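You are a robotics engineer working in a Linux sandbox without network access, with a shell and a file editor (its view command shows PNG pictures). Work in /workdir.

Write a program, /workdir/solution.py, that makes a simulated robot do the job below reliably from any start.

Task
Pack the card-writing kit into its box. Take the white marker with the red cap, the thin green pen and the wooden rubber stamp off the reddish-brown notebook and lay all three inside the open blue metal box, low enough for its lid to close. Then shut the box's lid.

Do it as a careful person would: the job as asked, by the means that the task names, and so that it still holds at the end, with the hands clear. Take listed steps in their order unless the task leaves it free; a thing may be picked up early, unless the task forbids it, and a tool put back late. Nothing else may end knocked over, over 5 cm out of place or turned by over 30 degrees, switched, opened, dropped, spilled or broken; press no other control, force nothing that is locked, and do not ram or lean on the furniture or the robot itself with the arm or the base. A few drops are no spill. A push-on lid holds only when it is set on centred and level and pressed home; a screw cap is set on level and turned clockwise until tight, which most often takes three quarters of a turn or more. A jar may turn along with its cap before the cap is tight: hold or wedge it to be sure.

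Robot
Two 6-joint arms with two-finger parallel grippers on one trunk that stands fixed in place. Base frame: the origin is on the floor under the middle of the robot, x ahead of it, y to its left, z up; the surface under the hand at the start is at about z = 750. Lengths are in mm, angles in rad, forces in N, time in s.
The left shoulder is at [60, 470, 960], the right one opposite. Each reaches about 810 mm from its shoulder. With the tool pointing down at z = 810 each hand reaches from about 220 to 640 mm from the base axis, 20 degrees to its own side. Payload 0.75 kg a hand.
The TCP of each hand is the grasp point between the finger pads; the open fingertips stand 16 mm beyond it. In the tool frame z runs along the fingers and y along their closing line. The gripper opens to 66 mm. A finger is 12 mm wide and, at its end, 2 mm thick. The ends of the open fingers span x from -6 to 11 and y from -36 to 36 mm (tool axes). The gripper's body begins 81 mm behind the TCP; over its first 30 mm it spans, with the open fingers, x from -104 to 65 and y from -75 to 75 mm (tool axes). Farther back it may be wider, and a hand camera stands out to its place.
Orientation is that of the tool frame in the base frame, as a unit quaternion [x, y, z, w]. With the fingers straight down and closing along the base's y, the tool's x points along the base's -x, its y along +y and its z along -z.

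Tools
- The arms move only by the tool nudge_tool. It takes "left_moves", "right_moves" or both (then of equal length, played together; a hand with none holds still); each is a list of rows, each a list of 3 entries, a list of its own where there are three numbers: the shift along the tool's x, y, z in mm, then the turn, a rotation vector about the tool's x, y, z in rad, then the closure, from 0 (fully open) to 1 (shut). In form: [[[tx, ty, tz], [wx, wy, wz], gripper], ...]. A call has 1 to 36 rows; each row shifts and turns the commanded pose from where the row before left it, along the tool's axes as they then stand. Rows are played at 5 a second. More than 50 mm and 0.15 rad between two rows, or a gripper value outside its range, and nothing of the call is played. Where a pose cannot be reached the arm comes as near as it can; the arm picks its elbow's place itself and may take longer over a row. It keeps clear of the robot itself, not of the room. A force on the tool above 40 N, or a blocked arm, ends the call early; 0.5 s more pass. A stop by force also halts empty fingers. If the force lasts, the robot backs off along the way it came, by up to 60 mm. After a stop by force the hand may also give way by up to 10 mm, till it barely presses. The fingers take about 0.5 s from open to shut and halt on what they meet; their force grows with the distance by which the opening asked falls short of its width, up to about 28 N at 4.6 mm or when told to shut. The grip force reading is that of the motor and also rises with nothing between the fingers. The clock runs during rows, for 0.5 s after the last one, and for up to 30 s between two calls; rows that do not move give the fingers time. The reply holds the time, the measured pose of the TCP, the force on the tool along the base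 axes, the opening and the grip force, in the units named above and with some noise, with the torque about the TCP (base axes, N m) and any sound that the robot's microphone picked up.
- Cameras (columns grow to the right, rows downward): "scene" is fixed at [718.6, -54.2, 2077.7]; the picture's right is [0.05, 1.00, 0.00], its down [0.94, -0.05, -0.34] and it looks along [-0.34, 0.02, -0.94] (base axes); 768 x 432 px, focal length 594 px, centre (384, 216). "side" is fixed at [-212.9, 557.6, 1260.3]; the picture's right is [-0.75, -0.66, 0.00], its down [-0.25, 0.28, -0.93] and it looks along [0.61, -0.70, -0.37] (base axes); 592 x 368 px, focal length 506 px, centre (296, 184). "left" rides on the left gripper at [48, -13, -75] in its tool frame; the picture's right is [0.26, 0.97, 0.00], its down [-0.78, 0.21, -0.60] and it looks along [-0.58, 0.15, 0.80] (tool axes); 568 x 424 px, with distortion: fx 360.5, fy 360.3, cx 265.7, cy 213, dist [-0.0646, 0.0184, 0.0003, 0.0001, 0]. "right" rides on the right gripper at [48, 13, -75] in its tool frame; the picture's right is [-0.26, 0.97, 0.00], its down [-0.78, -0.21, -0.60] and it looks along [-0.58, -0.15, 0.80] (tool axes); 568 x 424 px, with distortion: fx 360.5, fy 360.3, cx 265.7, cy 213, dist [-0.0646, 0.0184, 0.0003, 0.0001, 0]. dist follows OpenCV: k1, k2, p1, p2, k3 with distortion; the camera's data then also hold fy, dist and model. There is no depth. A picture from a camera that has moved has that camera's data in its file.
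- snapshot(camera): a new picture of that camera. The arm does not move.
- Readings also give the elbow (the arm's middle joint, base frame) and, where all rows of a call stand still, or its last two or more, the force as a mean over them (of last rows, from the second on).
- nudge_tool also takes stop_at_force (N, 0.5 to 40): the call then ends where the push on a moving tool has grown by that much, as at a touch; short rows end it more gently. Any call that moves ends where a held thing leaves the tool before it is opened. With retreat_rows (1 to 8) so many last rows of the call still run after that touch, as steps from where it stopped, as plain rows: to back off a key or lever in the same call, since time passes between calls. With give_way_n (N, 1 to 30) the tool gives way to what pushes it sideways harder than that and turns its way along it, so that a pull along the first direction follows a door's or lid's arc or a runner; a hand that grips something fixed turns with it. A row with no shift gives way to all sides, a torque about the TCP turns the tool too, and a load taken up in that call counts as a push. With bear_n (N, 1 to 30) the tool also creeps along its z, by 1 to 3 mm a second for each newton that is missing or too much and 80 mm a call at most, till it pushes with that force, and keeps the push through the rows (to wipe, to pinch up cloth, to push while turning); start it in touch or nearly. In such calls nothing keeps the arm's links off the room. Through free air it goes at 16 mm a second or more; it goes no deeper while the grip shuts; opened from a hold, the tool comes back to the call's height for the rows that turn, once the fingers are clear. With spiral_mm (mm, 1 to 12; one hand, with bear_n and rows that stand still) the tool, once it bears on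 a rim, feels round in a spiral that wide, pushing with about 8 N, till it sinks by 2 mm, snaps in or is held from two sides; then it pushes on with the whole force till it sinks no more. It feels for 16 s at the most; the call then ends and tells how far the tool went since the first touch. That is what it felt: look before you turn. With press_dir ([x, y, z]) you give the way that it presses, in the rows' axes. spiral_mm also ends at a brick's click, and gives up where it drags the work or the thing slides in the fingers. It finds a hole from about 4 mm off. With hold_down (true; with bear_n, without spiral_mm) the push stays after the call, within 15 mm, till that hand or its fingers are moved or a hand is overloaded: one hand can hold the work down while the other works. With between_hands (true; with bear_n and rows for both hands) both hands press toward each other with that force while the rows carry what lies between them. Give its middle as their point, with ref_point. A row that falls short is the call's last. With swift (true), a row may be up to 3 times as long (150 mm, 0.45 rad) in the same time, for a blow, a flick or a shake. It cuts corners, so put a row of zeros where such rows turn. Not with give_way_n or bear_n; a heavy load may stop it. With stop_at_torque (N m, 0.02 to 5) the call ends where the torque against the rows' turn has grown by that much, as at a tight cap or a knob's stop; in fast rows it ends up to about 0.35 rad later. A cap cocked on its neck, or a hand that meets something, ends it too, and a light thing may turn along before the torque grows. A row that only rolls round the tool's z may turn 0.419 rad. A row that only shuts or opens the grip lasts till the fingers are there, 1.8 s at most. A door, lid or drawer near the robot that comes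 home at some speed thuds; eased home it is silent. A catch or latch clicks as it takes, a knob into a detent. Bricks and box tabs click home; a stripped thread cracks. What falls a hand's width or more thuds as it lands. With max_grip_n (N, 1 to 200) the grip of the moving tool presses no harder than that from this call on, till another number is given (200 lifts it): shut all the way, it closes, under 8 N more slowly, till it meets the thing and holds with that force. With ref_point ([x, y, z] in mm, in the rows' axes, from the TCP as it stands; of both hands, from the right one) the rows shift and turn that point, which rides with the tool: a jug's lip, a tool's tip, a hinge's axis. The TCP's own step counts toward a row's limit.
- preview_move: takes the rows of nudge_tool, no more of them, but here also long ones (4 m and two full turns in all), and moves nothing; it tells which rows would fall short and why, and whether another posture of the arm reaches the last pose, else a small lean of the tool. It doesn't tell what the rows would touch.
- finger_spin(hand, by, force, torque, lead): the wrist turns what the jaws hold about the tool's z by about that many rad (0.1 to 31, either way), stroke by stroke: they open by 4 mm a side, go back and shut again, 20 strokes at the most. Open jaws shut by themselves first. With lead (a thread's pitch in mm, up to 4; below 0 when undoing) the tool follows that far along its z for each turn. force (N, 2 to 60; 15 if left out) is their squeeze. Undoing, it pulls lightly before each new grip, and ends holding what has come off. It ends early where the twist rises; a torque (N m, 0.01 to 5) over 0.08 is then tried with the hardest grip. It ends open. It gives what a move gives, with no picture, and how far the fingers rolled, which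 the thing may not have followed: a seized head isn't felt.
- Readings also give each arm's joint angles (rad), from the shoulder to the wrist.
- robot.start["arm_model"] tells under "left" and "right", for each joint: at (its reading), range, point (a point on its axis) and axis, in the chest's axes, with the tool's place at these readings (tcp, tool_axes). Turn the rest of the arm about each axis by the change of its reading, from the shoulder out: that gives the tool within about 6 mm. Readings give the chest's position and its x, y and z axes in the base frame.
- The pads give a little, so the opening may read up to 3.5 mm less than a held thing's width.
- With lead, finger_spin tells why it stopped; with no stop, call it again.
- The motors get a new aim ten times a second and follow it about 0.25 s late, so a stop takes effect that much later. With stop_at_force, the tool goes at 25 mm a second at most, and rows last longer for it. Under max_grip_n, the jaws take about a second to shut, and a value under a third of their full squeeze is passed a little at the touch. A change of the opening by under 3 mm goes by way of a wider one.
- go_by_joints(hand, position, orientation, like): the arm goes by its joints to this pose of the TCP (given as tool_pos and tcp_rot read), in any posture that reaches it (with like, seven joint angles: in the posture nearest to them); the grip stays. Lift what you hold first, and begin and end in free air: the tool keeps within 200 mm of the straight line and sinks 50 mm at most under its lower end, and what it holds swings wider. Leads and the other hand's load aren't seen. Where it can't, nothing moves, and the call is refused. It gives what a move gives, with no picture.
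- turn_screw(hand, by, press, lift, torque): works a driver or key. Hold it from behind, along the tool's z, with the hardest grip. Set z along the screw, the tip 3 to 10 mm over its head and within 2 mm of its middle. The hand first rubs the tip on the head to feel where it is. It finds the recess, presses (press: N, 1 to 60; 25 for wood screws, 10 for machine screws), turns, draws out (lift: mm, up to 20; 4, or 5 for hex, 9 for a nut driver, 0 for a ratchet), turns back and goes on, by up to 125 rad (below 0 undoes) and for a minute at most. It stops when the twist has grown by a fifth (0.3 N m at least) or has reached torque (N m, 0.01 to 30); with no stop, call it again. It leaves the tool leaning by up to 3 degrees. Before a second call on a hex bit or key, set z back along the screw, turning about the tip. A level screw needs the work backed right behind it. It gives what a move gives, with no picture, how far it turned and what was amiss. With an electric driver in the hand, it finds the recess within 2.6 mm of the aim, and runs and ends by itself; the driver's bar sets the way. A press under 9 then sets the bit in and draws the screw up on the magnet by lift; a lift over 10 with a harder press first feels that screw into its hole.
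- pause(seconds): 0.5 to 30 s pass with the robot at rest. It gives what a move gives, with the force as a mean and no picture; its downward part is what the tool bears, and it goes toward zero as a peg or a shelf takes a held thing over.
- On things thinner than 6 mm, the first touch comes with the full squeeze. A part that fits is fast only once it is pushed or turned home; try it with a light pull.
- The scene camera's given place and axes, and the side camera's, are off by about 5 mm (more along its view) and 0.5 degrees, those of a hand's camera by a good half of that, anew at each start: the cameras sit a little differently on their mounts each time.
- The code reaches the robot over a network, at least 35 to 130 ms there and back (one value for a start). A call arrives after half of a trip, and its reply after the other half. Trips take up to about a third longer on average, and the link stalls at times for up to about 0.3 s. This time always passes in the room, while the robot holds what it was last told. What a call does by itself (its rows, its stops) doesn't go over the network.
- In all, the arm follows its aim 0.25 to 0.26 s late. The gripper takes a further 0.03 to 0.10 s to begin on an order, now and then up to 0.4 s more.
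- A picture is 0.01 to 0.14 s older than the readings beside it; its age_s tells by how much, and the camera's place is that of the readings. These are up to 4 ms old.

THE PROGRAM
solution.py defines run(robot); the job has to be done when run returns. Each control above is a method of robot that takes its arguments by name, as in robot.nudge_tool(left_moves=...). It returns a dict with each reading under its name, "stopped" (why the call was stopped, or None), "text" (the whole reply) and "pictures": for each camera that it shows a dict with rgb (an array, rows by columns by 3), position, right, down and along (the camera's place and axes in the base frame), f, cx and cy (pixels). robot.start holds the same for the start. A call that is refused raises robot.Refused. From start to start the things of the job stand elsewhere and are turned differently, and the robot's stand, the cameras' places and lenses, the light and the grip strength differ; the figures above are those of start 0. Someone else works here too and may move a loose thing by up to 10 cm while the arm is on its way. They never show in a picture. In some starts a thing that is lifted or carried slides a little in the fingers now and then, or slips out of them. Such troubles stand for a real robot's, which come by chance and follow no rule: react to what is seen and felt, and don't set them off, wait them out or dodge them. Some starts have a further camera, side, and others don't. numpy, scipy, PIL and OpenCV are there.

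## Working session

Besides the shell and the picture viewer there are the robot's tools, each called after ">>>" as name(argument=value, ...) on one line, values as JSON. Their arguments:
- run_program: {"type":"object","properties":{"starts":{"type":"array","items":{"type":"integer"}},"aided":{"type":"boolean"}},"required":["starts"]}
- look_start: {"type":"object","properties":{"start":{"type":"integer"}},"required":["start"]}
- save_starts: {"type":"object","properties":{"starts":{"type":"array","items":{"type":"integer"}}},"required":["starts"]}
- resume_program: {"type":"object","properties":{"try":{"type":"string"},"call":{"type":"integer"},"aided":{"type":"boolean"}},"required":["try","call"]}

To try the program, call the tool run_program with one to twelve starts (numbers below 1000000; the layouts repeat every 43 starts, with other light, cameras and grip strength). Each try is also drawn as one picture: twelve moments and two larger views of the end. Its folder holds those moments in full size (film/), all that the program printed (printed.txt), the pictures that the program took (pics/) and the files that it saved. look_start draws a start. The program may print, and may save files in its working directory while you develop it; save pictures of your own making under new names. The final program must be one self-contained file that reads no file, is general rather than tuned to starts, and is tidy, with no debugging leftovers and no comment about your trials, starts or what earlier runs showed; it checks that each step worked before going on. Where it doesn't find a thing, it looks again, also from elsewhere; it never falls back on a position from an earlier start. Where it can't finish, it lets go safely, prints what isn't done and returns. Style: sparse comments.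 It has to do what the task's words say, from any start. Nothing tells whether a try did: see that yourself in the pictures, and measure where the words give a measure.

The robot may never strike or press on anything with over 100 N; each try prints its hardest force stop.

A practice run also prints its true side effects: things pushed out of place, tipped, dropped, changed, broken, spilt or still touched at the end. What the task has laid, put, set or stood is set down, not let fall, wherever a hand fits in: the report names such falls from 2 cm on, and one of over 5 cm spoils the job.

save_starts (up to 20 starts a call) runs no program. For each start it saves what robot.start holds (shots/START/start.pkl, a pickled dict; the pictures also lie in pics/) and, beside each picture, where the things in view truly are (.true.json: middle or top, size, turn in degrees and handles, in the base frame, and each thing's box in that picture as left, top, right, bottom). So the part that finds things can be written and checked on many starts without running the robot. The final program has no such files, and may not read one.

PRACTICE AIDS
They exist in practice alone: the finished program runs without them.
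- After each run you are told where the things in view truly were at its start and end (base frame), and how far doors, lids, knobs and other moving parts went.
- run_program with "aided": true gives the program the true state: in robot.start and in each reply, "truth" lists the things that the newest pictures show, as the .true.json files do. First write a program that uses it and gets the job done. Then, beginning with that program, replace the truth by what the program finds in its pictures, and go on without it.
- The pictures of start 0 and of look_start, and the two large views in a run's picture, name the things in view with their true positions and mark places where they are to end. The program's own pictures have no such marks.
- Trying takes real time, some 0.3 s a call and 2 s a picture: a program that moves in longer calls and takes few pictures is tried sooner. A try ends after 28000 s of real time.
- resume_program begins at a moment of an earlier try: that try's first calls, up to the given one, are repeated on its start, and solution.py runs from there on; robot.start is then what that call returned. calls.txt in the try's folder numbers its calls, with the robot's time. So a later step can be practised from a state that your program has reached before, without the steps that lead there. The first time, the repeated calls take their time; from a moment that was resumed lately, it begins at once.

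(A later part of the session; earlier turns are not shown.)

```bash
cd /workdir && ls && wc -l src/*.py && cat build.py && cat devtail.py
```

```text
D.pkl
G.npy
all.py
body.py
body2.py
build.py
cal.pkl
dev.py
devtail.py
e1.py
ed.py
exp1.py
exphead.py
fitrod.py
fitstamp.py
fr1.py
fr2.py
lg.sh
lib.py
mkresume.py
mock.py
mont.py
ov.py
pics
rs.py
runs
sc1.py
sc2.py
sc3.py
shots
solution.py
src
src_v1
src_v2
src_v3
src_v4
st1.py
stampposes.pkl
stampviews.pkl
stampviews.py
start0
study.py
sv.py
t1.py
t2.py
t3.py
t4.py
t5.py
t6.py
t7.py
t8.py
t9.py
tab.py
tab2.py
u1.py
u2.py
u3.py
u4.py
u5.py
u6.py
u7.py
u8.py
v
w1.py
w2.py
w3.py
w4.py
w5.py
w6.py
w7.py
x1.py
x2.py
x3.py
  117 src/a_geom.py
  103 src/b_arm.py
  173 src/c_shapes.py
  248 src/d_vision.py
  140 src/e_world.py
  173 src/f_rig.py
  311 src/g_plan.py
  301 src/h_job.py
 1566 total
import glob,sys
s=''.join(open(f).read() for f in sorted(glob.glob('/workdir/src/*.py')))
for extra in sys.argv[1:]: s+=open(extra).read()
open('/workdir/solution.py','w').write(s);compile(s,'solution.py','exec');print(len(s.split('\n')),'lines')


# ---- development only
import pickle, time, traceback, faulthandler
np.set_printoptions(precision=1, suppress=True, linewidth=220)
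_LOG = open('log.txt', 'w'); _S = {'t': 0.0, 'n': 0, 'calls': 0, 'truth': {}, 'shots': [], 'dump': lambda: None}
def say(*a): print('%5.1f c%d' % (_S['t'], _S['calls']), *a, file=_LOG, flush=True)
def six(x): return np.r_[x[:3], np.degrees(x[3:])]
def desc(T):
    if T is None: return 'None'
    return '(%.0f %.0f %.0f) tilt%.0f yaw%.0f' % (*T[:3, 3], np.degrees(np.arccos(np.clip(abs(T[2, 2]), 0, 1))), np.degrees(np.arctan2(-T[1, 0], -T[0, 0])))
class Spy:
    def __init__(s, robot): s.r = robot; s.start = robot.start; s.Refused = robot.Refused
    def __getattr__(s, name):
        def call(**k):
            r = getattr(s.r, name)(**k); _S['calls'] += 1
            _S['t'] = r.get('time', _S['t'])
            extra = [l for l in r['text'].split('\n') if l and not l.startswith(('left', 'right', 'chest', 'time', 'stops so far', 'truth'))]
            if name != 'snapshot':
                _S['last'] = r
                if extra or r['stopped']: say('   TEXT', r['stopped'], extra)
            else: _S['pic'] = (k['camera'], r['pictures'][k['camera']])
            if r.get('truth') and name == 'snapshot':
                tr = r['truth']; tr = tr['things'] if isinstance(tr, dict) and 'things' in tr else tr
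                _S['truth'] = {t['name']: t for t in tr}
            return r
        return call
def wrap(cls, name, before=None, after=None):
    f = getattr(cls, name)
    def g(self, *a, **k):
        if before: before(self, *a, **k)
        out = f(self, *a, **k)
        if after: after(self, out, *a, **k)
        return out
    setattr(cls, name, g)
def keep(view, things, tag):
    im = view.rgb[..., ::-1].astype(np.uint8).copy()
    for t in things:
        if t.pose is None: continue
        for u, v in view.project(view.outline(t, t.pose)[:, :3]):
            if abs(u) < 3000 and abs(v) < 3000: cv2.circle(im, (int(u * 16), int(v * 16)), 12 if tag == 'scene' else 22, (0, 255, 255), -1, cv2.LINE_AA, 4)
    cv2.putText(im, 'c%d %s' % (_S['calls'], tag), (105 if tag == 'scene' else 5, 18), 0, .6, (255, 0, 255), 2)
    cv2.imwrite('o%03d_%s.jpg' % (_S['calls'], tag), im)
def _state(job):
    return dict(calls=_S['calls'], poses={t.name: t.pose for t in [job.world.box, job.world.notebook] + job.world.items}, held=[t.name for t in job.world.held], lid=job.world.lid_angle,
                last_seen={t.name: p for t, p in job.world.last_seen.items()}, keep_out=job.world.keep_out,
                arms={h: dict(vars(a), doubt=a.doubt.copy(), load=a.load and a.load.name, grip=a.grip and tuple(a.grip)) for h, a in job.rig.arms.items()})
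def _view(self, out, *a): _S['view'] = out; _S['pre'] = _state(_S['job'])
wrap(Rig, 'view', after=_view)
wrap(Job, '__init__', before=lambda job, robot: _S.update(job=job), after=lambda job, out, robot: say('mounts', *[a.mount[:3, 3] - (inverse(a.reading) @ camera_pose(robot.start['pictures'][a.hand]))[:3, 3] for a in job.arms]))
def _shot(kind):
    pic = dict(_S['pic'][1]); pic['rgb'] = cv2.imencode('.png', pic['rgb'])[1]
    _S['shots'].append(dict(_S['pre'], kind=kind, camera=_S['pic'][0], pic=pic, truth=_S['truth'], post=_state(_S['job'])))
def _look(job, out, arm, wanted=()):
    v = _S['view']; _shot('look'); pre = _S['pre']['arms'][arm.hand]['bias']
    was = nudged(tool_pose(arm.hand, arm.q + pre[:6]), pre[6:])
    say('look', arm.hand, out[1], desc(arm.pose), 'innov', six(gap(was, arm.pose)), 'dq', np.degrees(arm.bias[:6]), 'c', six(arm.bias[6:]), ' '.join('%s %.2f/%.2f' % (t.name[0], *v.match(t, t.pose)) for t in job.world.known()))
    for t in wanted: say('     ', t.name, desc(t.pose))
    keep(v, job.world.known(), arm.hand)
wrap(Job, 'look', None, _look)
_N = {'cash box': 'b', 'cash box lid': 'l', 'notebook': 'n', 'marker pen': 'm', 'pen': 'p', 'rubber stamp': 's'}
def _survey(w, out, v, *a, **k):
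    _shot('survey')
    say('survey lid %.0f' % np.degrees(w.lid_angle), ' | '.join('%s %s %.2f/%.2f' % (t.name[0], desc(t.pose), *v.match(t, t.pose)) for t in w.known()))
    if _S['truth']: say('   truth', ' | '.join('%s (%.0f %.0f %.0f) %s' % (s, *_S['truth'][n]['centre'], _S['truth'][n].get('yaw')) for n, s in _N.items() if n in _S['truth']))
    keep(v, w.known(), 'scene')
wrap(World, 'survey', None, _survey)
def _ml0(job, giver, taker): _S['was'] = giver.load_pose
def _ml(job, out, giver, taker):
    it = giver.load; x = gap(_S['was'], it.pose); R = taker.pose[:3, :3].T
    say('load', it.name, 'moved in taker axes', R @ x[:3], np.degrees(R @ x[3:]), '%.2f/%.2f' % _S['view'].match(it, it.pose)); keep(_S['view'], [it] + job.world.known(), taker.hand); _S['shots'][-1].update(kind='load', post=_state(job))
wrap(Job, 'measure_load', _ml0, _ml)
def _follow(rig, out, arm, path, speed, most=0): say('   follow', arm.hand[0], desc(arm.pose), 'miss', six(gap(tool_pose(arm.hand, path[-1]), arm.reading)), 'w', arm.width, 'F', _S['last'][arm.hand + '_force'])
wrap(Rig, 'follow', after=_follow)
wrap(Rig, 'raise_aim', after=lambda rig, out, arm, o: say('   step %.1f' % o, arm.pose[:3, 3], 'F', _S['last'][arm.hand + '_force']))
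wrap(Rig, 'set_opening', after=lambda rig, out, arm, o: say('   opening', arm.hand[0], o, arm.width, _S['last'][arm.hand + '_gripper_force']))
def _fetch(p, out, item):
    arm, pick = out; say('PLAN', item.name, arm.hand, 'pick %.0f' % pick.score, desc(pick.pose))
wrap(Planner, 'fetching', after=_fetch)
wrap(Planner, 'lowering', after=lambda p, out: say('PLAN lid', out[0].hand, len(out[1]), desc(out[1][0]), desc(out[1][-1])))
wrap(Planner, 'drawing', after=lambda p, out, e: say('PLAN draw', out[0].hand, desc(out[1].pose)))
wrap(Planner, 'pressing', after=lambda p, out: say('PLAN press', out[0].hand, desc(out[1].pose)))
wrap(Job, 'pass_over', before=lambda job, arm, m: say('PASS', arm.hand, '%.0f' % m.score, desc(m.giver_pose)))
wrap(Job, 'set_down', before=lambda job, arm, s: say('SET_DOWN', arm.hand))
wrap(Job, 'hold', after=lambda job, out, arm, item, grip, w: say('HOLD', arm.hand, 'off', six(gap(np.eye(4), inverse(item.pose @ grip.pose) @ arm.pose))))
wrap(Job, 'forget_load', before=lambda job, arm: say('LET GO', desc(arm.load_pose)))
_ti = Trouble.__init__
def _trouble(self, *a): say('TROUBLE', *a); Exception.__init__(self, *a)
Trouble.__init__ = _trouble
_run = run
def run(robot):
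    t0 = time.time(); faulthandler.dump_traceback_later(3600, exit=True, file=_LOG)
    try: _run(Spy(robot))
    except Exception: say(traceback.format_exc()); print(traceback.format_exc()[-600:])
    finally:
        faulthandler.cancel_dump_traceback_later(); pickle.dump(_S["shots"], open('shots.pkl', 'wb')); print('sim %.0f s, real %.0f s, cpu %.0f s, %d calls' % (_S['t'], time.time() - t0, time.process_time(), _S['calls']))
```

```bash
cd /workdir && sed -n 1,420p src/h_job.py
```

```text
# ---------------------------------------------------------------- the job

TRIES = 6
DX, DY = 42, 45


class Job:
    def __init__(self, robot):
        self.rig, self.world = Rig(robot), World()
        self.planner = Planner(self.rig, self.world)
        self.arms = list(self.rig.arms.values())
        self.failures = dict.fromkeys(self.world.items + [self.world.box], 0)
        self.subject, self.shut = self.world.box, False

    def travel(self, arm, goal):
        self.rig.follow(arm, self.planner.route(arm, goal), 26 if arm.load else 36)

    def park(self, arm):
        """Wait beside the work, out of the fixed camera's way and with the hand's camera on it."""
        side = SIDE[arm.hand]
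        goal = shift(215, 300 * side, 1070) @ turn("z", -side * rad(55)) @ DOWN
        arm.opening = FULL_OPEN
        if differs(arm.pose, goal, 45, 0.5):
            self.travel(arm, goal)

    def survey(self, radius=200):
        self.world.survey(self.rig.view("scene", self.world.box), radius)

    def check_box(self, planned):
        self.survey()
        if differs(planned, self.world.box.pose, 6, rad(3)):
            raise Trouble("the box has moved")

    def look(self, arm, wanted=()):
        """Take a picture with the hand's camera and learn from it where that hand truly is."""
        view = self.rig.view(arm.hand, self.world.box)
        return view, arm.learn(lambda expected, spread: self.world.align(view, expected, spread, wanted))

    def overview(self):
        for arm in self.arms:
            self.park(arm)
        view = self.rig.view("scene", self.world.box)
        if self.world.box.pose is not None:
            self.world.gauge_lid(view)
        self.world.survey(view, 200)

    def find(self, thing, closely=False):
        """Look farther afield, and then with the hands' cameras from all sides until the thing is plain."""
        if thing.pose is None:
            self.survey(450)
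        if thing.pose is not None and not closely:
            return
        best, found = 0, thing.pose
        for arm, goal in self.planner.lookouts(self.world.last_seen.get(thing, (400, 0))):
            self.park(self.rig.other(arm))
            self.travel(arm, goal)
            thing.pose = None
            view, _ = self.look(arm, [thing])
            clarity = 0 if thing.pose is None else np.prod(view.match(thing, thing.pose, strict=True))
            if clarity > best:
                best, found = clarity, thing.pose
            thing.pose = found
            if best > (0.8 if isinstance(thing, Stamp) else 0.4):
                break
        if thing.pose is None:
            raise Trouble(f"the {thing.name} is not to be seen")

    def hold(self, arm, item, grip, way_back):
        """Shut the fingers and check that the item is between them."""
        self.rig.set_opening(arm, 0)
        if abs(arm.width - grip.width + 1.5) > 6:
            self.rig.set_opening(arm, opening_for(grip))
            self.rig.glide(arm, [backed(arm.pose, way_back, 75)])
            raise Trouble(f"the {arm.hand} hand missed the {item.name}")
        x, _, z = (inverse(item.pose @ grip.pose) @ arm.pose)[:3, 3]
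        arm.load, arm.grip = item, grip._replace(pose=item.regarded(grip.pose @ shift(x, 0, z)))
        self.world.held.add(item)

    def forget_load(self, arm):
        item, arm.load, arm.grip = arm.load, None, None
        self.world.held.discard(item)
        self.world.last_seen[item] = arm.pose[:3, 3]

    def pick(self, item):
        arm, move = self.planner.fetching(item)
        rig, grip, box = self.rig, item.picks[move.index], self.world.box.pose
        goal, planned = move.pose, item.pose
        self.park(rig.other(arm))
        arm.opening = opening_for(grip)
        self.travel(arm, backed(goal, move.way, 80))
        self.check_box(box)
        for heights in ((50, 32), (9,)):
            self.look(arm, [item])
            if item.pose is not None and isinstance(item, Stamp):
                item.pose = min(item.pose @ turn("z", np.array([0, np.pi])), key=lambda T: norm(gap(planned, T)[3:]))
            if item.pose is None or differs(planned, item.pose, 14, rad(14)):
                raise Trouble(f"the {item.name} is not where it was")
            goal = item.pose @ grip.pose
            rig.glide(arm, backed(goal, move.way, np.array(heights)), 10, 9 if heights[-1] < 10 else np.inf)
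        if carry(goal, [(PAD_MIDDLE, 0, TIP)])[0, 2] < self.world.floor_at(item.pose[:3, 3]) + 5:
            rig.approach(arm, [backed(goal, UP, 4)])
            rig.feel_down(arm, 12)
        else:
            rig.approach(arm, [goal])
        self.hold(arm, item, grip, move.way)
        lifted = backed(arm.pose, UP, 10)
        rig.glide(arm, [lifted, backed(lifted, move.way, 65)])

    def measure_load(self, giver, taker):
        """Find the held item in the picture of the other hand's camera. It may have swung between the pads."""
        item, pivot, axis = giver.load, giver.pose[:3, 3], giver.pose[:3, 1]
        view, _ = self.look(taker)
        spread = loose(5, rad(2.5)) + block_diag(np.zeros((3, 3)), np.outer(axis, axis) * rad(12) ** 2)
        lever = np.eye(6)
        lever[:3, 3:] = np.cross(giver.load_pose[:3, 3] - pivot, np.eye(3))
        for width, needed in ((1, 0.75), (4, 0.65), (1, 0.5)):
            item.pose = giver.load_pose
            for scale, blur in ((width, 2), (0.3, 1)):
                item.pose = view.climb(view.outline(item, item.pose), pivot, spread * scale, 1000, blur) @ item.pose
            view.fit([item], [lever @ spread @ lever.T])
            share, in_sight = view.match(item, item.pose)
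            if share > needed and in_sight > 0.15:
                giver.grip = giver.grip._replace(pose=inverse(item.pose) @ giver.pose)
                return
        raise Trouble(f"the {item.name} is not to be seen in the {giver.hand} hand")

    def pass_over(self, giver, meeting):
        rig, item, take = self.rig, giver.load, meeting.take
        taker = rig.other(giver)
        self.park(taker)
        self.travel(giver, meeting.giver_pose)
        planned, balls = giver.load_pose @ take.pose, placed(giver.load_pose, item.balls)
        self.travel(taker, self.planner.vantage(taker, planned @ shift(z=-70), balls, 35))
        self.measure_load(giver, taker)
        goal = item.pose @ take.pose
        if self.planner.hands_apart(giver, giver.grip, [take])[0] < -2 or differs(planned, goal, 35, rad(20)):
            raise Trouble(f"the {item.name} has shifted in the fingers")
        taker.opening = opening_for(take)
        rig.glide(taker, goal @ shift(z=-np.array([60, 36])), 10)
        rig.approach(taker, goal @ shift(z=-np.array([14, 0])))
        self.hold(taker, item, take, -taker.pose[:3, 2])
        width, giver.load, giver.grip = giver.grip.width, None, None
        rig.set_opening(giver, width + 16)
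        rig.glide(giver, [giver.pose @ shift(z=-70)])
        self.park(giver)
        rig.set_opening(taker, 0)
        return taker

    def set_down(self, arm, spots):
        rig, item, grip, box = self.rig, arm.load, arm.grip, self.world.box.pose
        move = self.planner.placing(arm, item, grip, spots)
        if move.score < HOPELESS:
            raise Trouble(f"the {arm.hand} hand finds no place for the {item.name}")
        self.park(rig.other(arm))
        self.travel(arm, backed(move.pose, move.way, 140))
        self.check_box(box)
        rig.glide(arm, [backed(move.pose, move.way, 85)])
        self.check_box(box)
        above = backed(move.pose, UP, 12)
        rig.approach(arm, [backed(above, move.way, 45), backed(above, move.way, 15), above])
        rig.feel_down(arm, 22)
        self.forget_load(arm)
        item.pose = item.at_rest(move.pose @ inverse(grip.pose))
        rig.set_opening(arm, grip.width + 10)
        clear = backed(move.pose, move.way, np.array([90, 140]))
        lookout = self.planner.vantage(arm, clear[-1], placed(item.pose, item.balls), 60)
        rig.glide(arm, [backed(arm.pose, UP, 20), *clear, lookout])
        rig.set_opening(arm, FULL_OPEN)
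        view, _ = self.look(arm, [item])
        share, in_sight = (0, 1) if item.pose is None else view.match(item, item.pose)
        if share < 0.3 and in_sight > 0.4:
            item.pose = None
            raise Trouble(f"the {item.name} is not where it was laid")

    def deliver(self, arm):
        item, planner = arm.load, self.planner
        spots = planner.spots_in_box(item)
        onward = planner.onward(self.rig.other(arm), item, spots)
        score, meeting = planner.delivering(arm, item, arm.grip, spots, onward)
        if score < HOPELESS or self.failures[item] >= TRIES:
            self.set_down(arm, planner.spots_on_notebook(item))
            raise Trouble(f"the {item.name} had to be put back")
        if meeting:
            arm = self.pass_over(arm, meeting)
        self.set_down(arm, planner.spots_in_box(item))

    def draw_box(self, end):
        """Draw the box a little toward its front corner at this end, away from the other things."""
        arm, move = self.planner.drawing(end)
        rig, box = self.rig, self.world.box.pose
        arm.opening = 0
        self.travel(arm, backed(move.pose, move.way, 70))
        self.check_box(box)
        rig.approach(arm, backed(move.pose, move.way, np.array([30, 0])))
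        rig.glide(arm, [moved(move.pose, box[:3, :2] @ (DX * end, -DY))], 6)
        rig.glide(arm, backed(moved(move.pose, box[:3, :2] @ (20 * end, -20)), move.way, np.array([0, 70])), 9)
        self.overview()
        if not differs(box, self.world.box.pose, 8, np.inf):
            raise Trouble("the box did not slide")

    def lower_lid(self):
        """Tip the lid slowly past its balance; its own weight takes it down into its catch."""
        arm, poses = self.planner.lowering()
        rig, box = self.rig, self.world.box.pose
        arm.opening, rig.clicked = 0, False
        self.travel(arm, backed(poses[0], UP, 55))
        self.check_box(box)
        rig.glide(arm, [backed(poses[0], UP, 35)])
        rig.approach(arm, poses[:1])
        rig.glide(arm, poses[1:], 7)
        rig.glide(arm, [backed(poses[-1], UP, 55)])
        self.world.set_lid(0)
        self.overview()
        if self.world.lid_open:
            raise Trouble("the lid has not come down")

    def press_lid(self):
        """Press the lid home, until it clicks or is felt to lie level with the rim."""
        arm, move = self.planner.pressing()
        rig, box = self.rig, self.world.box.pose
        arm.opening = 0
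        self.travel(arm, backed(move.pose, move.way, 60))
        self.check_box(box)
        rig.glide(arm, [backed(move.pose, UP, 16)], 8)
        height = rig.feel_down(arm, 30)
        rig.glide(arm, [backed(arm.pose, move.way, 60)])
        if not rig.clicked and (height is None or height > move.pose[2, 3] + 10):
            raise Trouble("the lid does not lie on the rim")

    def close_box(self):
        if self.world.lid_open:
            if end := self.world.cramped_end():
                self.draw_box(-end)
            self.lower_lid()
        if not self.rig.clicked:
            self.press_lid()
        self.shut = True

    def step(self):
        """Do the next part of the job, going by what is seen and felt. False when nothing is left to try."""
        world = self.world
        for arm in self.arms:
            if arm.load:
                self.subject = arm.load
                self.deliver(arm)
                return True
        self.overview()
        if self.shut or self.failures[world.box] >= TRIES:
            return False
        self.subject = world.box
        self.find(world.box)
        self.find(world.notebook)
        waiting = [item for item in world.items if not world.packed(item)]
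        if not waiting:
            self.close_box()
            return True
        waiting = [item for item in waiting if self.failures[item] < TRIES]
        if not waiting or not world.lid_open:
            return False
        self.subject = item = waiting[0]
        for arm in self.arms:
            self.look(arm)
        self.find(item, closely=isinstance(item, Stamp) and (item.toppled or self.failures[item] > 0))
        if not world.packed(item):
            self.pick(item)
        return True

    def recover(self):
        """See what the hands still hold, and draw them back into the clear."""
        self.failures[self.subject] += 1
        self.planner.whim = 2.0 * (self.failures[self.subject] - 1)
        for arm in self.arms:
            if arm.load:
                with suppress(Trouble):
                    self.rig.set_opening(arm, 0)
                if arm.width < 3:
                    arm.load.pose = None
                    self.forget_load(arm)
        for arm in sorted(self.arms, key=lambda each: bool(each.load)):
            goal = self.planner.way_out(arm)
            if goal is not None:
                with suppress(Trouble):
                    self.rig.glide(arm, [goal], 10)

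    def undone(self):
        left = [f"the {item.name} is not in the box" for item in self.world.items if not self.world.packed(item)]
        return left + ["the lid is not shut"] * (not self.shut)


def run(robot):
    job = Job(robot)
    for _ in range(60):
        try:
            if not job.step():
                break
        except Trouble as trouble:
            print(f"Trying again: {trouble}.")
            job.recover()
    undone = job.undone()
    print("Not done: " + "; ".join(undone) + "." if undone else "The kit is packed and the lid is shut.")
```

```bash
cd /workdir && cat src/a_geom.py src/b_arm.py src/c_shapes.py
```

```text
"""Pack the stamp, the marker and the pen into the cash box, then shut its lid.

Things are found by fitting their shapes to the pictures. Each is carried by one hand where
that hand reaches both ends of the way, and is otherwise passed from hand to hand.
Lengths are in mm; poses are 4x4 matrices in the base frame.
"""
import itertools
from collections import namedtuple
from contextlib import suppress

import cv2
import numpy as np
from scipy.linalg import block_diag
from scipy.ndimage import binary_dilation, binary_erosion, binary_fill_holes, binary_opening
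from scipy.spatial import ConvexHull
from scipy.spatial.transform import Rotation

HANDS = ("left", "right")
OTHER = {"left": "right", "right": "left"}
SIDE = {"left": 1.0, "right": -1.0}
UP = np.array([0.0, 0.0, 1.0])
TABLE_Z = 750.0
rad = np.radians


class Trouble(Exception):
    """A step did not work out; look again and try anew."""


# ---------------------------------------------------------------- poses

def shift(x=0.0, y=0.0, z=0.0):
    x, y, z = np.broadcast_arrays(x, y, z)
    T = np.tile(np.eye(4), x.shape + (1, 1))
    T[..., 0, 3], T[..., 1, 3], T[..., 2, 3] = x, y, z
    return T


def turn(axis, angle):
    i, j = {"x": (1, 2), "y": (2, 0), "z": (0, 1)}[axis]
    T = np.tile(np.eye(4), np.shape(angle) + (1, 1))
    T[..., i, i] = T[..., j, j] = np.cos(angle)
    T[..., j, i] = np.sin(angle)
    T[..., i, j] = -np.sin(angle)
    return T


def pose(R, p):
    T = np.eye(4)
    T[:3, :3], T[:3, 3] = R, p
    return T


def inverse(T):
    out = np.zeros_like(T)
    out[..., :3, :3] = np.swapaxes(T[..., :3, :3], -1, -2)
    out[..., :3, 3:] = -out[..., :3, :3] @ T[..., :3, 3:]
    out[..., 3, 3] = 1
    return out


def carry(T, points):
    return np.asarray(points) @ np.swapaxes(T[..., :3, :3], -1, -2) + T[..., None, :3, 3]


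def nudged(T, x):
    """T shifted by x[:3] and turned about its own origin by x[3:], in the outer axes."""
    out = T.copy()
    out[..., :3, :3] = cv2.Rodrigues(np.array(x[3:], float))[0] @ T[..., :3, :3]
    out[..., :3, 3] += x[:3]
    return out


def moved(T, offset):
    return shift(offset[..., 0], offset[..., 1], offset[..., 2]) @ T


def gap(A, B):
    """The x for which nudged(A, x) is B."""
    w = Rotation.from_matrix(B[:3, :3] @ A[:3, :3].T).as_rotvec()
    return np.r_[B[:3, 3] - A[:3, 3], w]


def line(A, B, step=8.0):
    x = gap(A, B)
    n = int(np.ceil(max(np.linalg.norm(x[:3]) / step, np.linalg.norm(x[3:]) * 200 / step, 1)))
    return np.array([nudged(A, x * k / n) for k in range(n + 1)])


def grid(*ranges):
    return np.array(list(itertools.product(*ranges)), float).T


def ramp(x, zero, one):
    return np.clip((x - zero) / (one - zero), 0, 1)


def norm(v):
    return np.linalg.norm(v, axis=-1)


def differs(A, B, mm, angle):
    x = gap(A, B)
    return norm(x[:3]) > mm or norm(x[3:]) > angle


def loose(mm, angle):
    """The covariance of a pose that is unsure in every way."""
    return np.diag([mm ** 2] * 3 + [angle ** 2] * 3)


def flat(mm, angle):
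    """The covariance of a pose that rests on a level floor."""
    return np.diag([mm ** 2, mm ** 2, 0, 0, 0, angle ** 2])


DOWN = turn("y", np.pi)

# ---------------------------------------------------------------- the arms' geometry

UPPER_ARM, FOREARM, HAND_LENGTH, ELBOW_OFFSET = 305.9, 300.0, 200.0, 0.196
JOINT_LOW = np.array([-1.9, -1.2, 0.36, -2.0, 0.35, -2.9])
JOINT_HIGH = np.array([1.9, 1.17, 2.7, 2.0, 2.12, 2.9])
FULL_OPEN, TIP, PAD_MIDDLE = 66.0, 16.0, 2.5
FINGER_BALLS = 24


def shoulder(hand):
    return np.array([60.0, 470.0 * SIDE[hand], 960.0])


def joint_frames(hand, q):
    base = shift(*shoulder(hand)) @ turn("z", q[..., 0])
    upper = base @ turn("y", q[..., 1] + ELBOW_OFFSET)
    fore = upper @ shift(z=UPPER_ARM) @ turn("y", q[..., 2] - ELBOW_OFFSET)
    roll = fore @ shift(z=FOREARM) @ turn("z", q[..., 3])
    bend = roll @ turn("y", q[..., 4])
    return base, upper, fore, roll, bend, bend @ turn("z", q[..., 5]) @ shift(z=HAND_LENGTH)


def tool_pose(hand, q):
    return joint_frames(hand, q)[-1]


def jacobian(hand, q):
    frames = joint_frames(hand, q)
    axes = np.array([F[:3, k] for F, k in zip(frames, (2, 1, 1, 2, 1, 2))])
    levers = np.array([frames[-1][:3, 3] - F[:3, 3] for F in frames])
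    return np.vstack([np.cross(axes, levers).T, axes.T])


def joints_for(hand, T):
    """Elbow-up joint angles for tool poses."""
    d = T[..., :3, 3] - HAND_LENGTH * T[..., :3, 2] - shoulder(hand)
    far = norm(d)
    lean = np.arccos(d[..., 2] / far)
    heading = np.arctan2(d[..., 1], d[..., 0])
    excess = UPPER_ARM ** 2 - FOREARM ** 2
    upper = lean - np.arccos(np.clip((far ** 2 + excess) / (2 * UPPER_ARM * far), -1, 1))
    fore = lean + np.arccos(np.clip((far ** 2 - excess) / (2 * FOREARM * far), -1, 1))
    M = turn("y", -fore) @ turn("z", -heading) @ T
    return np.stack([heading, upper - ELBOW_OFFSET, fore - upper + ELBOW_OFFSET,
                     np.arctan2(M[..., 1, 2], M[..., 0, 2]), np.arccos(np.clip(M[..., 2, 2], -1, 1)),
                     np.arctan2(M[..., 2, 1], -M[..., 2, 0])], -1)


def leeway(q):
    """How far (rad) the joints stay within their range."""
    return np.minimum(q - JOINT_LOW, JOINT_HIGH - q).min(-1)


def hand_balls(hand, opening):
    """Rows of x, y, z, radius that cover the hand in its own frame, fingers first."""
    finger = [(14, -1, 7, 1.2, 2), (3, -4, 9, 3, 3.5), (-10, -7, 11.5, 5, 5.5),
              (-25, -11, 14, 7.5, 8), (-45, -16, 17, 11, 12), (-65, -12, 13, 11, 12)]
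    balls = [(x, s * (opening / 2 + y), z, r)
             for z, x0, x1, y, r in finger for x in (x0, x1) for s in (1, -1)]
    balls += [(x, y, -86, 17) for x in (-13, 14) for y in (-63, -38, -13, 13, 38, 63)]
    balls += [(55, -13 * SIDE[hand], -81, 15), (38, -13 * SIDE[hand], -86, 10)]
    balls += [(x, y, z, 21) for x, z in ((-92, -115), (-70, -124)) for y in (-10, 10)]
    balls += [(-45, 0, -122, 17), (-5, 0, -115, 31), (0, 0, -150, 36), (0, 0, -178, 35),
              (0, 0, -203, 35)]
    return np.array(balls, float)


def placed(T, balls):
    centres = carry(T, balls[..., :3])
    return np.concatenate([centres, np.broadcast_to(balls[..., 3:], centres.shape[:-1] + (1,))], -1)


def link_balls(hand, q):
    _, upper, fore, _, _, _ = joint_frames(hand, q)
    on_fore = np.array([(0, 0, z, 37 if z > 170 else 30) for z in range(0, 280, 30)], float)
    on_upper = np.array([(0, 0, z, 40) for z in (0, 60, 120, 180, 240)], float)
    return np.concatenate([placed(fore, on_fore), placed(upper, on_upper)], -2)


def ball_gap(A, B):
    """The least distance between two sets of balls."""
    a, b = A[..., :3], B[..., :3]
    square = (a * a).sum(-1)[..., :, None] + (b * b).sum(-1)[..., None, :] - 2 * a @ np.swapaxes(b, -1, -2)
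    return (np.sqrt(np.maximum(square, 0)) - A[..., :, None, 3] - B[..., None, :, 3]).min((-1, -2))


def block(T, low, high):
    low, high = np.array(low, float), np.array(high, float)
    return inverse(T @ shift(*(low + high) / 2)), (high - low) / 2


def block_gap(balls, blocks):
    """The least distance between balls (..., n, 4) and any of the blocks."""
    least = np.full(balls.shape[:-2], 1e3)
    rows = balls.reshape(-1, 4).astype(np.float32).T.copy()
    for T, half in blocks:
        T = T.astype(np.float32)
        d = np.abs(T[:3, :3] @ rows[:3] + T[:3, 3:]) - half.astype(np.float32)[:, None]
        d = np.sqrt((np.maximum(d, 0) ** 2).sum(0)) + np.minimum(d.max(0), 0) - rows[3]
        least = np.minimum(least, d.reshape(balls.shape[:-1]).min(-1))
    return least


# ---------------------------------------------------------------- the things' shapes

BLUE, BROWN, RED, WHITE, GREEN, WOOD, DARK, ROBOT, ROBOT_OR_BOX = range(9)
BOX_HALF, BOX_HEIGHT, BOX_FLOOR = np.array([123.6, 82.8]), 53.4, 2.0
BOOK_HALF, BOOK_HEIGHT = np.array([105.0, 75.0]), 14.0
LID_OPEN, LID_REACH, LID_THICK = rad(105), 169.4, 23.6


class Solid:
    """A convex piece of one colour."""

    def __init__(self, colour, corners):
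        self.colour, self.corners = colour, np.array(corners, float)
        self.centre = self.corners.mean(0)
        hull = ConvexHull(self.corners)
        self.planes = hull.equations
        self.faces = np.unique(self.planes.round(5), axis=0)
        self.size = np.sort(np.ptp(self.corners, axis=0))
        self.inradius = -(self.planes[:, :3] @ self.centre + self.planes[:, 3]).max()
        self.edges = np.array([(face[k - 1], face[k - 2], i, j)
                               for i, face in enumerate(hull.simplices)
                               for k, j in enumerate(hull.neighbors[i])
                               if j > i and self.planes[i, :3] @ self.planes[j, :3] < 0.99999])

    def contour(self, eye, step):
        """Points along the silhouette seen from the eye, and their outward normals."""
        facing = self.planes[:, :3] @ eye + self.planes[:, 3] > 0
        edges = self.edges[facing[self.edges[:, 2]] != facing[self.edges[:, 3]]]
        start = self.corners[edges[:, 0]]
        along = self.corners[edges[:, 1]] - start
        lengths = norm(along)
        marks = np.arange(step / 2, lengths.sum(), step)
        k = np.searchsorted(lengths.cumsum(), marks)
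        points = start[k] + along[k] * ((lengths.cumsum()[k] - marks) / lengths[k])[:, None]
        normals = np.cross(points - eye, along[k])
        outward = np.sign((normals * (points - self.centre)).sum(1))
        return points, normals * (outward / norm(normals))[:, None]

    def entry(self, eye, points):
        """At which share of the way to each point the line of sight enters the piece, or inf."""
        slope = (points - eye) @ self.faces[:, :3].T
        t = -(self.faces[:, :3] @ eye + self.faces[:, 3]) / np.where(abs(slope) < 1e-9, 1e-9, slope)
        enter, leave = np.where(slope < 0, t, -1e9).max(1), np.where(slope >= 0, t, 1e9).min(1)
        return np.where((enter < leave) & (leave > 0), enter, np.inf)


def rounded(half, radius, z, y=0.0):
    angles = rad(np.arange(4)[:, None] * 90 + np.array([0, 45, 90]))
    centres = np.array([(1, 1), (-1, 1), (-1, -1), (1, -1)]) * (np.array(half) - radius)
    return [(cx + radius * np.cos(a), y + cy + radius * np.sin(a), z)
            for (cx, cy), corner in zip(centres, angles) for a in corner]


def turned(colour, profile, axis):
    angles = np.arange(14) * 2 * np.pi / 14
    rings = [(r * np.cos(a), r * np.sin(a), at) for at, r in profile for a in angles]
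    return Solid(colour, np.roll(rings, 1 if axis == "x" else 0, axis=1))


def lid_frame(angle):
    return shift(0, 86, 54) @ turn("x", -angle)


def box_parts(lid_angle):
    body = rounded(BOX_HALF, 6.4, BOX_HEIGHT) + rounded((117, 77.4), 6.4, 0)
    lid = (rounded((122.7, 82.3), 6.9, -1.2, -87.1) + rounded((122.7, 82.3), 6.9, 19.7, -87.1)
           + rounded((118.9, 78.5), 6.9, LID_THICK, -87.1))
    return [Solid(BLUE, body), Solid(BLUE, carry(lid_frame(lid_angle), lid))]


class Thing:
    """parts: what is seen of it; it is searched for by the first of them, its keys. rests: its poses on a
    level floor. step: the spacing of its outline's points."""

    covers = ()  # pieces that only hide the parts

    def __init__(self, name, parts, step, rests, keys=1):
        self.name, self.step, self.rests, self.parts, self.keys = name, step, rests, parts, parts[:keys]
        self.pose = None

    @property
    def toppled(self):
        return self.pose is not None and self.pose[2, 2] < 0.9

    def spans(self, points, half):
        """Which points lie over the rectangle of these half sizes about the thing's origin."""
        if self.pose is None:
            return np.zeros(len(points), bool)
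        return (abs(carry(inverse(self.pose), points)[..., :2]) < half).all(-1)


def open_fingers():
    levels = ((15, (-1.9, 8.1), (33, 33.5)), (-26, (-10.3, 16.9), (33, 49.7)))
    return Thing("fingers", [Solid(ROBOT, [(x, side * y, z) for z, xs, ys in levels for x in xs for y in ys])
                             for side in (1, -1)], 1.5, [])


Grip = namedtuple("Grip", "pose width cost")


def from_above(tilt, flip, depth):
    """The tool's pose with the origin between its pads, depth beyond the TCP."""
    return turn("y", rad(tilt)) @ DOWN @ turn("z", rad(flip)) @ shift(x=-PAD_MIDDLE, z=-depth)


class Rod(Thing):
    """A pen along its x axis. picks: grips where it lies. takes: grips beside another hand's,
    from which the hand's camera sees the coloured part."""

    def __init__(self, name, parts, half, radius):
        super().__init__(name, parts, 4, [shift(z=radius)], len(parts) - 1)
        self.balls = np.array([(x, 0, 0, radius) for x in np.linspace(radius - half, half - radius, 13)])
        self.lying = [(shift(z=radius) @ turn("x", rad(roll)), abs(roll) / 6) for roll in (0, -12, 12, -24, 24)]
        self.picks, self.takes = [], []
        for at, tilt, flip in itertools.product((0, -15, 15, -30, 30), (0, -15, 15, -30, 30), (0, 180)):
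            depth = TIP - (radius - 6 * abs(np.sin(rad(tilt)))) / np.cos(rad(tilt))
            self.picks.append(Grip(shift(at) @ from_above(tilt, flip, depth), 2 * radius,
                                   abs(tilt) / 4 + abs(at) / 15))
        for at, tilt, flip, roll in itertools.product((-45, -32, 32, 45), (0, -15, 15), (0, 180),
                                                      (-105, -85, 85, 105)):
            take = turn("x", rad(roll)) @ shift(at) @ from_above(tilt, flip, 5)
            if carry(inverse(take), [parts[0].centre])[0, 0] < 15:
                self.takes.append(Grip(take, 2 * radius, abs(tilt) / 8 + abs(at) / 15))

    def regarded(self, grip):
        """The same grip, with the rod's frame rolled so that the tool comes from above."""
        return turn("x", -np.arctan2(grip[1, 2], -grip[2, 2])) @ grip

    def at_rest(self, T):
        return shift(*T[:3, 3]) @ turn("z", np.arctan2(T[1, 0], T[0, 0]))


class Stamp(Thing):
    """Its origin is under the rubber, x runs along the base and z toward the knob."""

    covers = [Solid(DARK, rounded((30, 14), 1, 0) + rounded((30, 14), 1, 4.8))]

    def __init__(self):
        base = sum((rounded((31 - inset, 15 - inset), 1.5, z)
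                    for inset, z in ((1.3, 5), (0, 6.3), (0, 16.7), (1.3, 18))), [])
        knob = [(33.5, 6.5), (57, 15.2), (62, 16.1), (67, 15.7), (72, 13.5), (76, 7.6), (78, 1.5)]
        parts = [turned(WOOD, knob, "z"), Solid(WOOD, base), turned(WOOD, [(18, 10.2), knob[0]], "z")]
        self.lying = [(shift(z=15.5) @ turn("x", rad(roll)) @ shift(z=-39), 0) for roll in (-90, 90)]
        rests = [np.eye(4), self.lying[0][0], shift(z=34.8) @ turn("y", rad(108))]
        super().__init__("stamp", parts, 4, rests, 2)
        self.balls = np.array([(x, y, 9, 10) for x in (-22, -7, 7, 22) for y in (-6, 6)]
                              + [(0, 0, 25, 8), (0, 0, 35, 7), (0, 0, 47, 11), (0, 0, 62, 16)])
        self.picks, self.takes = [], []
        for yaw, tilt, roll, flip in itertools.product((0, 90), (0, -15, 15, -30, 30), (0, -15, 15), (0, 180)):
            knob = shift(z=63) @ turn("z", rad(yaw)) @ turn("x", rad(roll)) @ from_above(tilt, flip, 5)
            self.picks.append(Grip(knob, 31, abs(tilt) / 5 + abs(roll) / 4 + yaw / 20))
        for side, tilt, flip in itertools.product((0, 90, 180, 270), (0, -14, 14, 28, 42), (0, 180)):
            across = turn("z", rad(side)) @ turn("x", rad(90)) @ turn("z", rad(90))
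            self.picks.append(Grip(shift(z=35) @ across @ from_above(tilt, flip, 4), 15, abs(tilt) / 8))
            self.takes.append(Grip(shift(z=62) @ across @ from_above(tilt, flip, 6), 31, 4 + abs(tilt) / 8))
        for end, side, tilt, flip in itertools.product((-1, 1), (-90, 90), (0, -14, 14, 28), (0, 180)):
            across = shift(23 * end, 0, 9) @ turn("x", rad(side)) @ from_above(tilt * end, flip, 9)
            self.takes.append(Grip(across, 18, abs(tilt) / 8))
        self.picks += self.takes

    def regarded(self, grip):
        return grip

    def at_rest(self, T):
        return T


def make_items():
    marker = [turned(RED, [(-68, 6.9), (-64.5, 9.1), (-20.6, 9.4)], "x"),
              turned(WHITE, [(-18.6, 8.5), (60, 8.5)], "x"), turned(RED, [(60, 9), (68, 8.5)], "x")]
    pen = [turned(GREEN, [(-19.4, 5), (60, 4.85), (62.7, 3.7)], "x"), turned(DARK, [(-54, 4.6), (-19.4, 5.2)], "x")]
    return [Rod("marker", marker, 68, 9.2), Rod("pen", pen, 71, 5.2), Stamp()]
```

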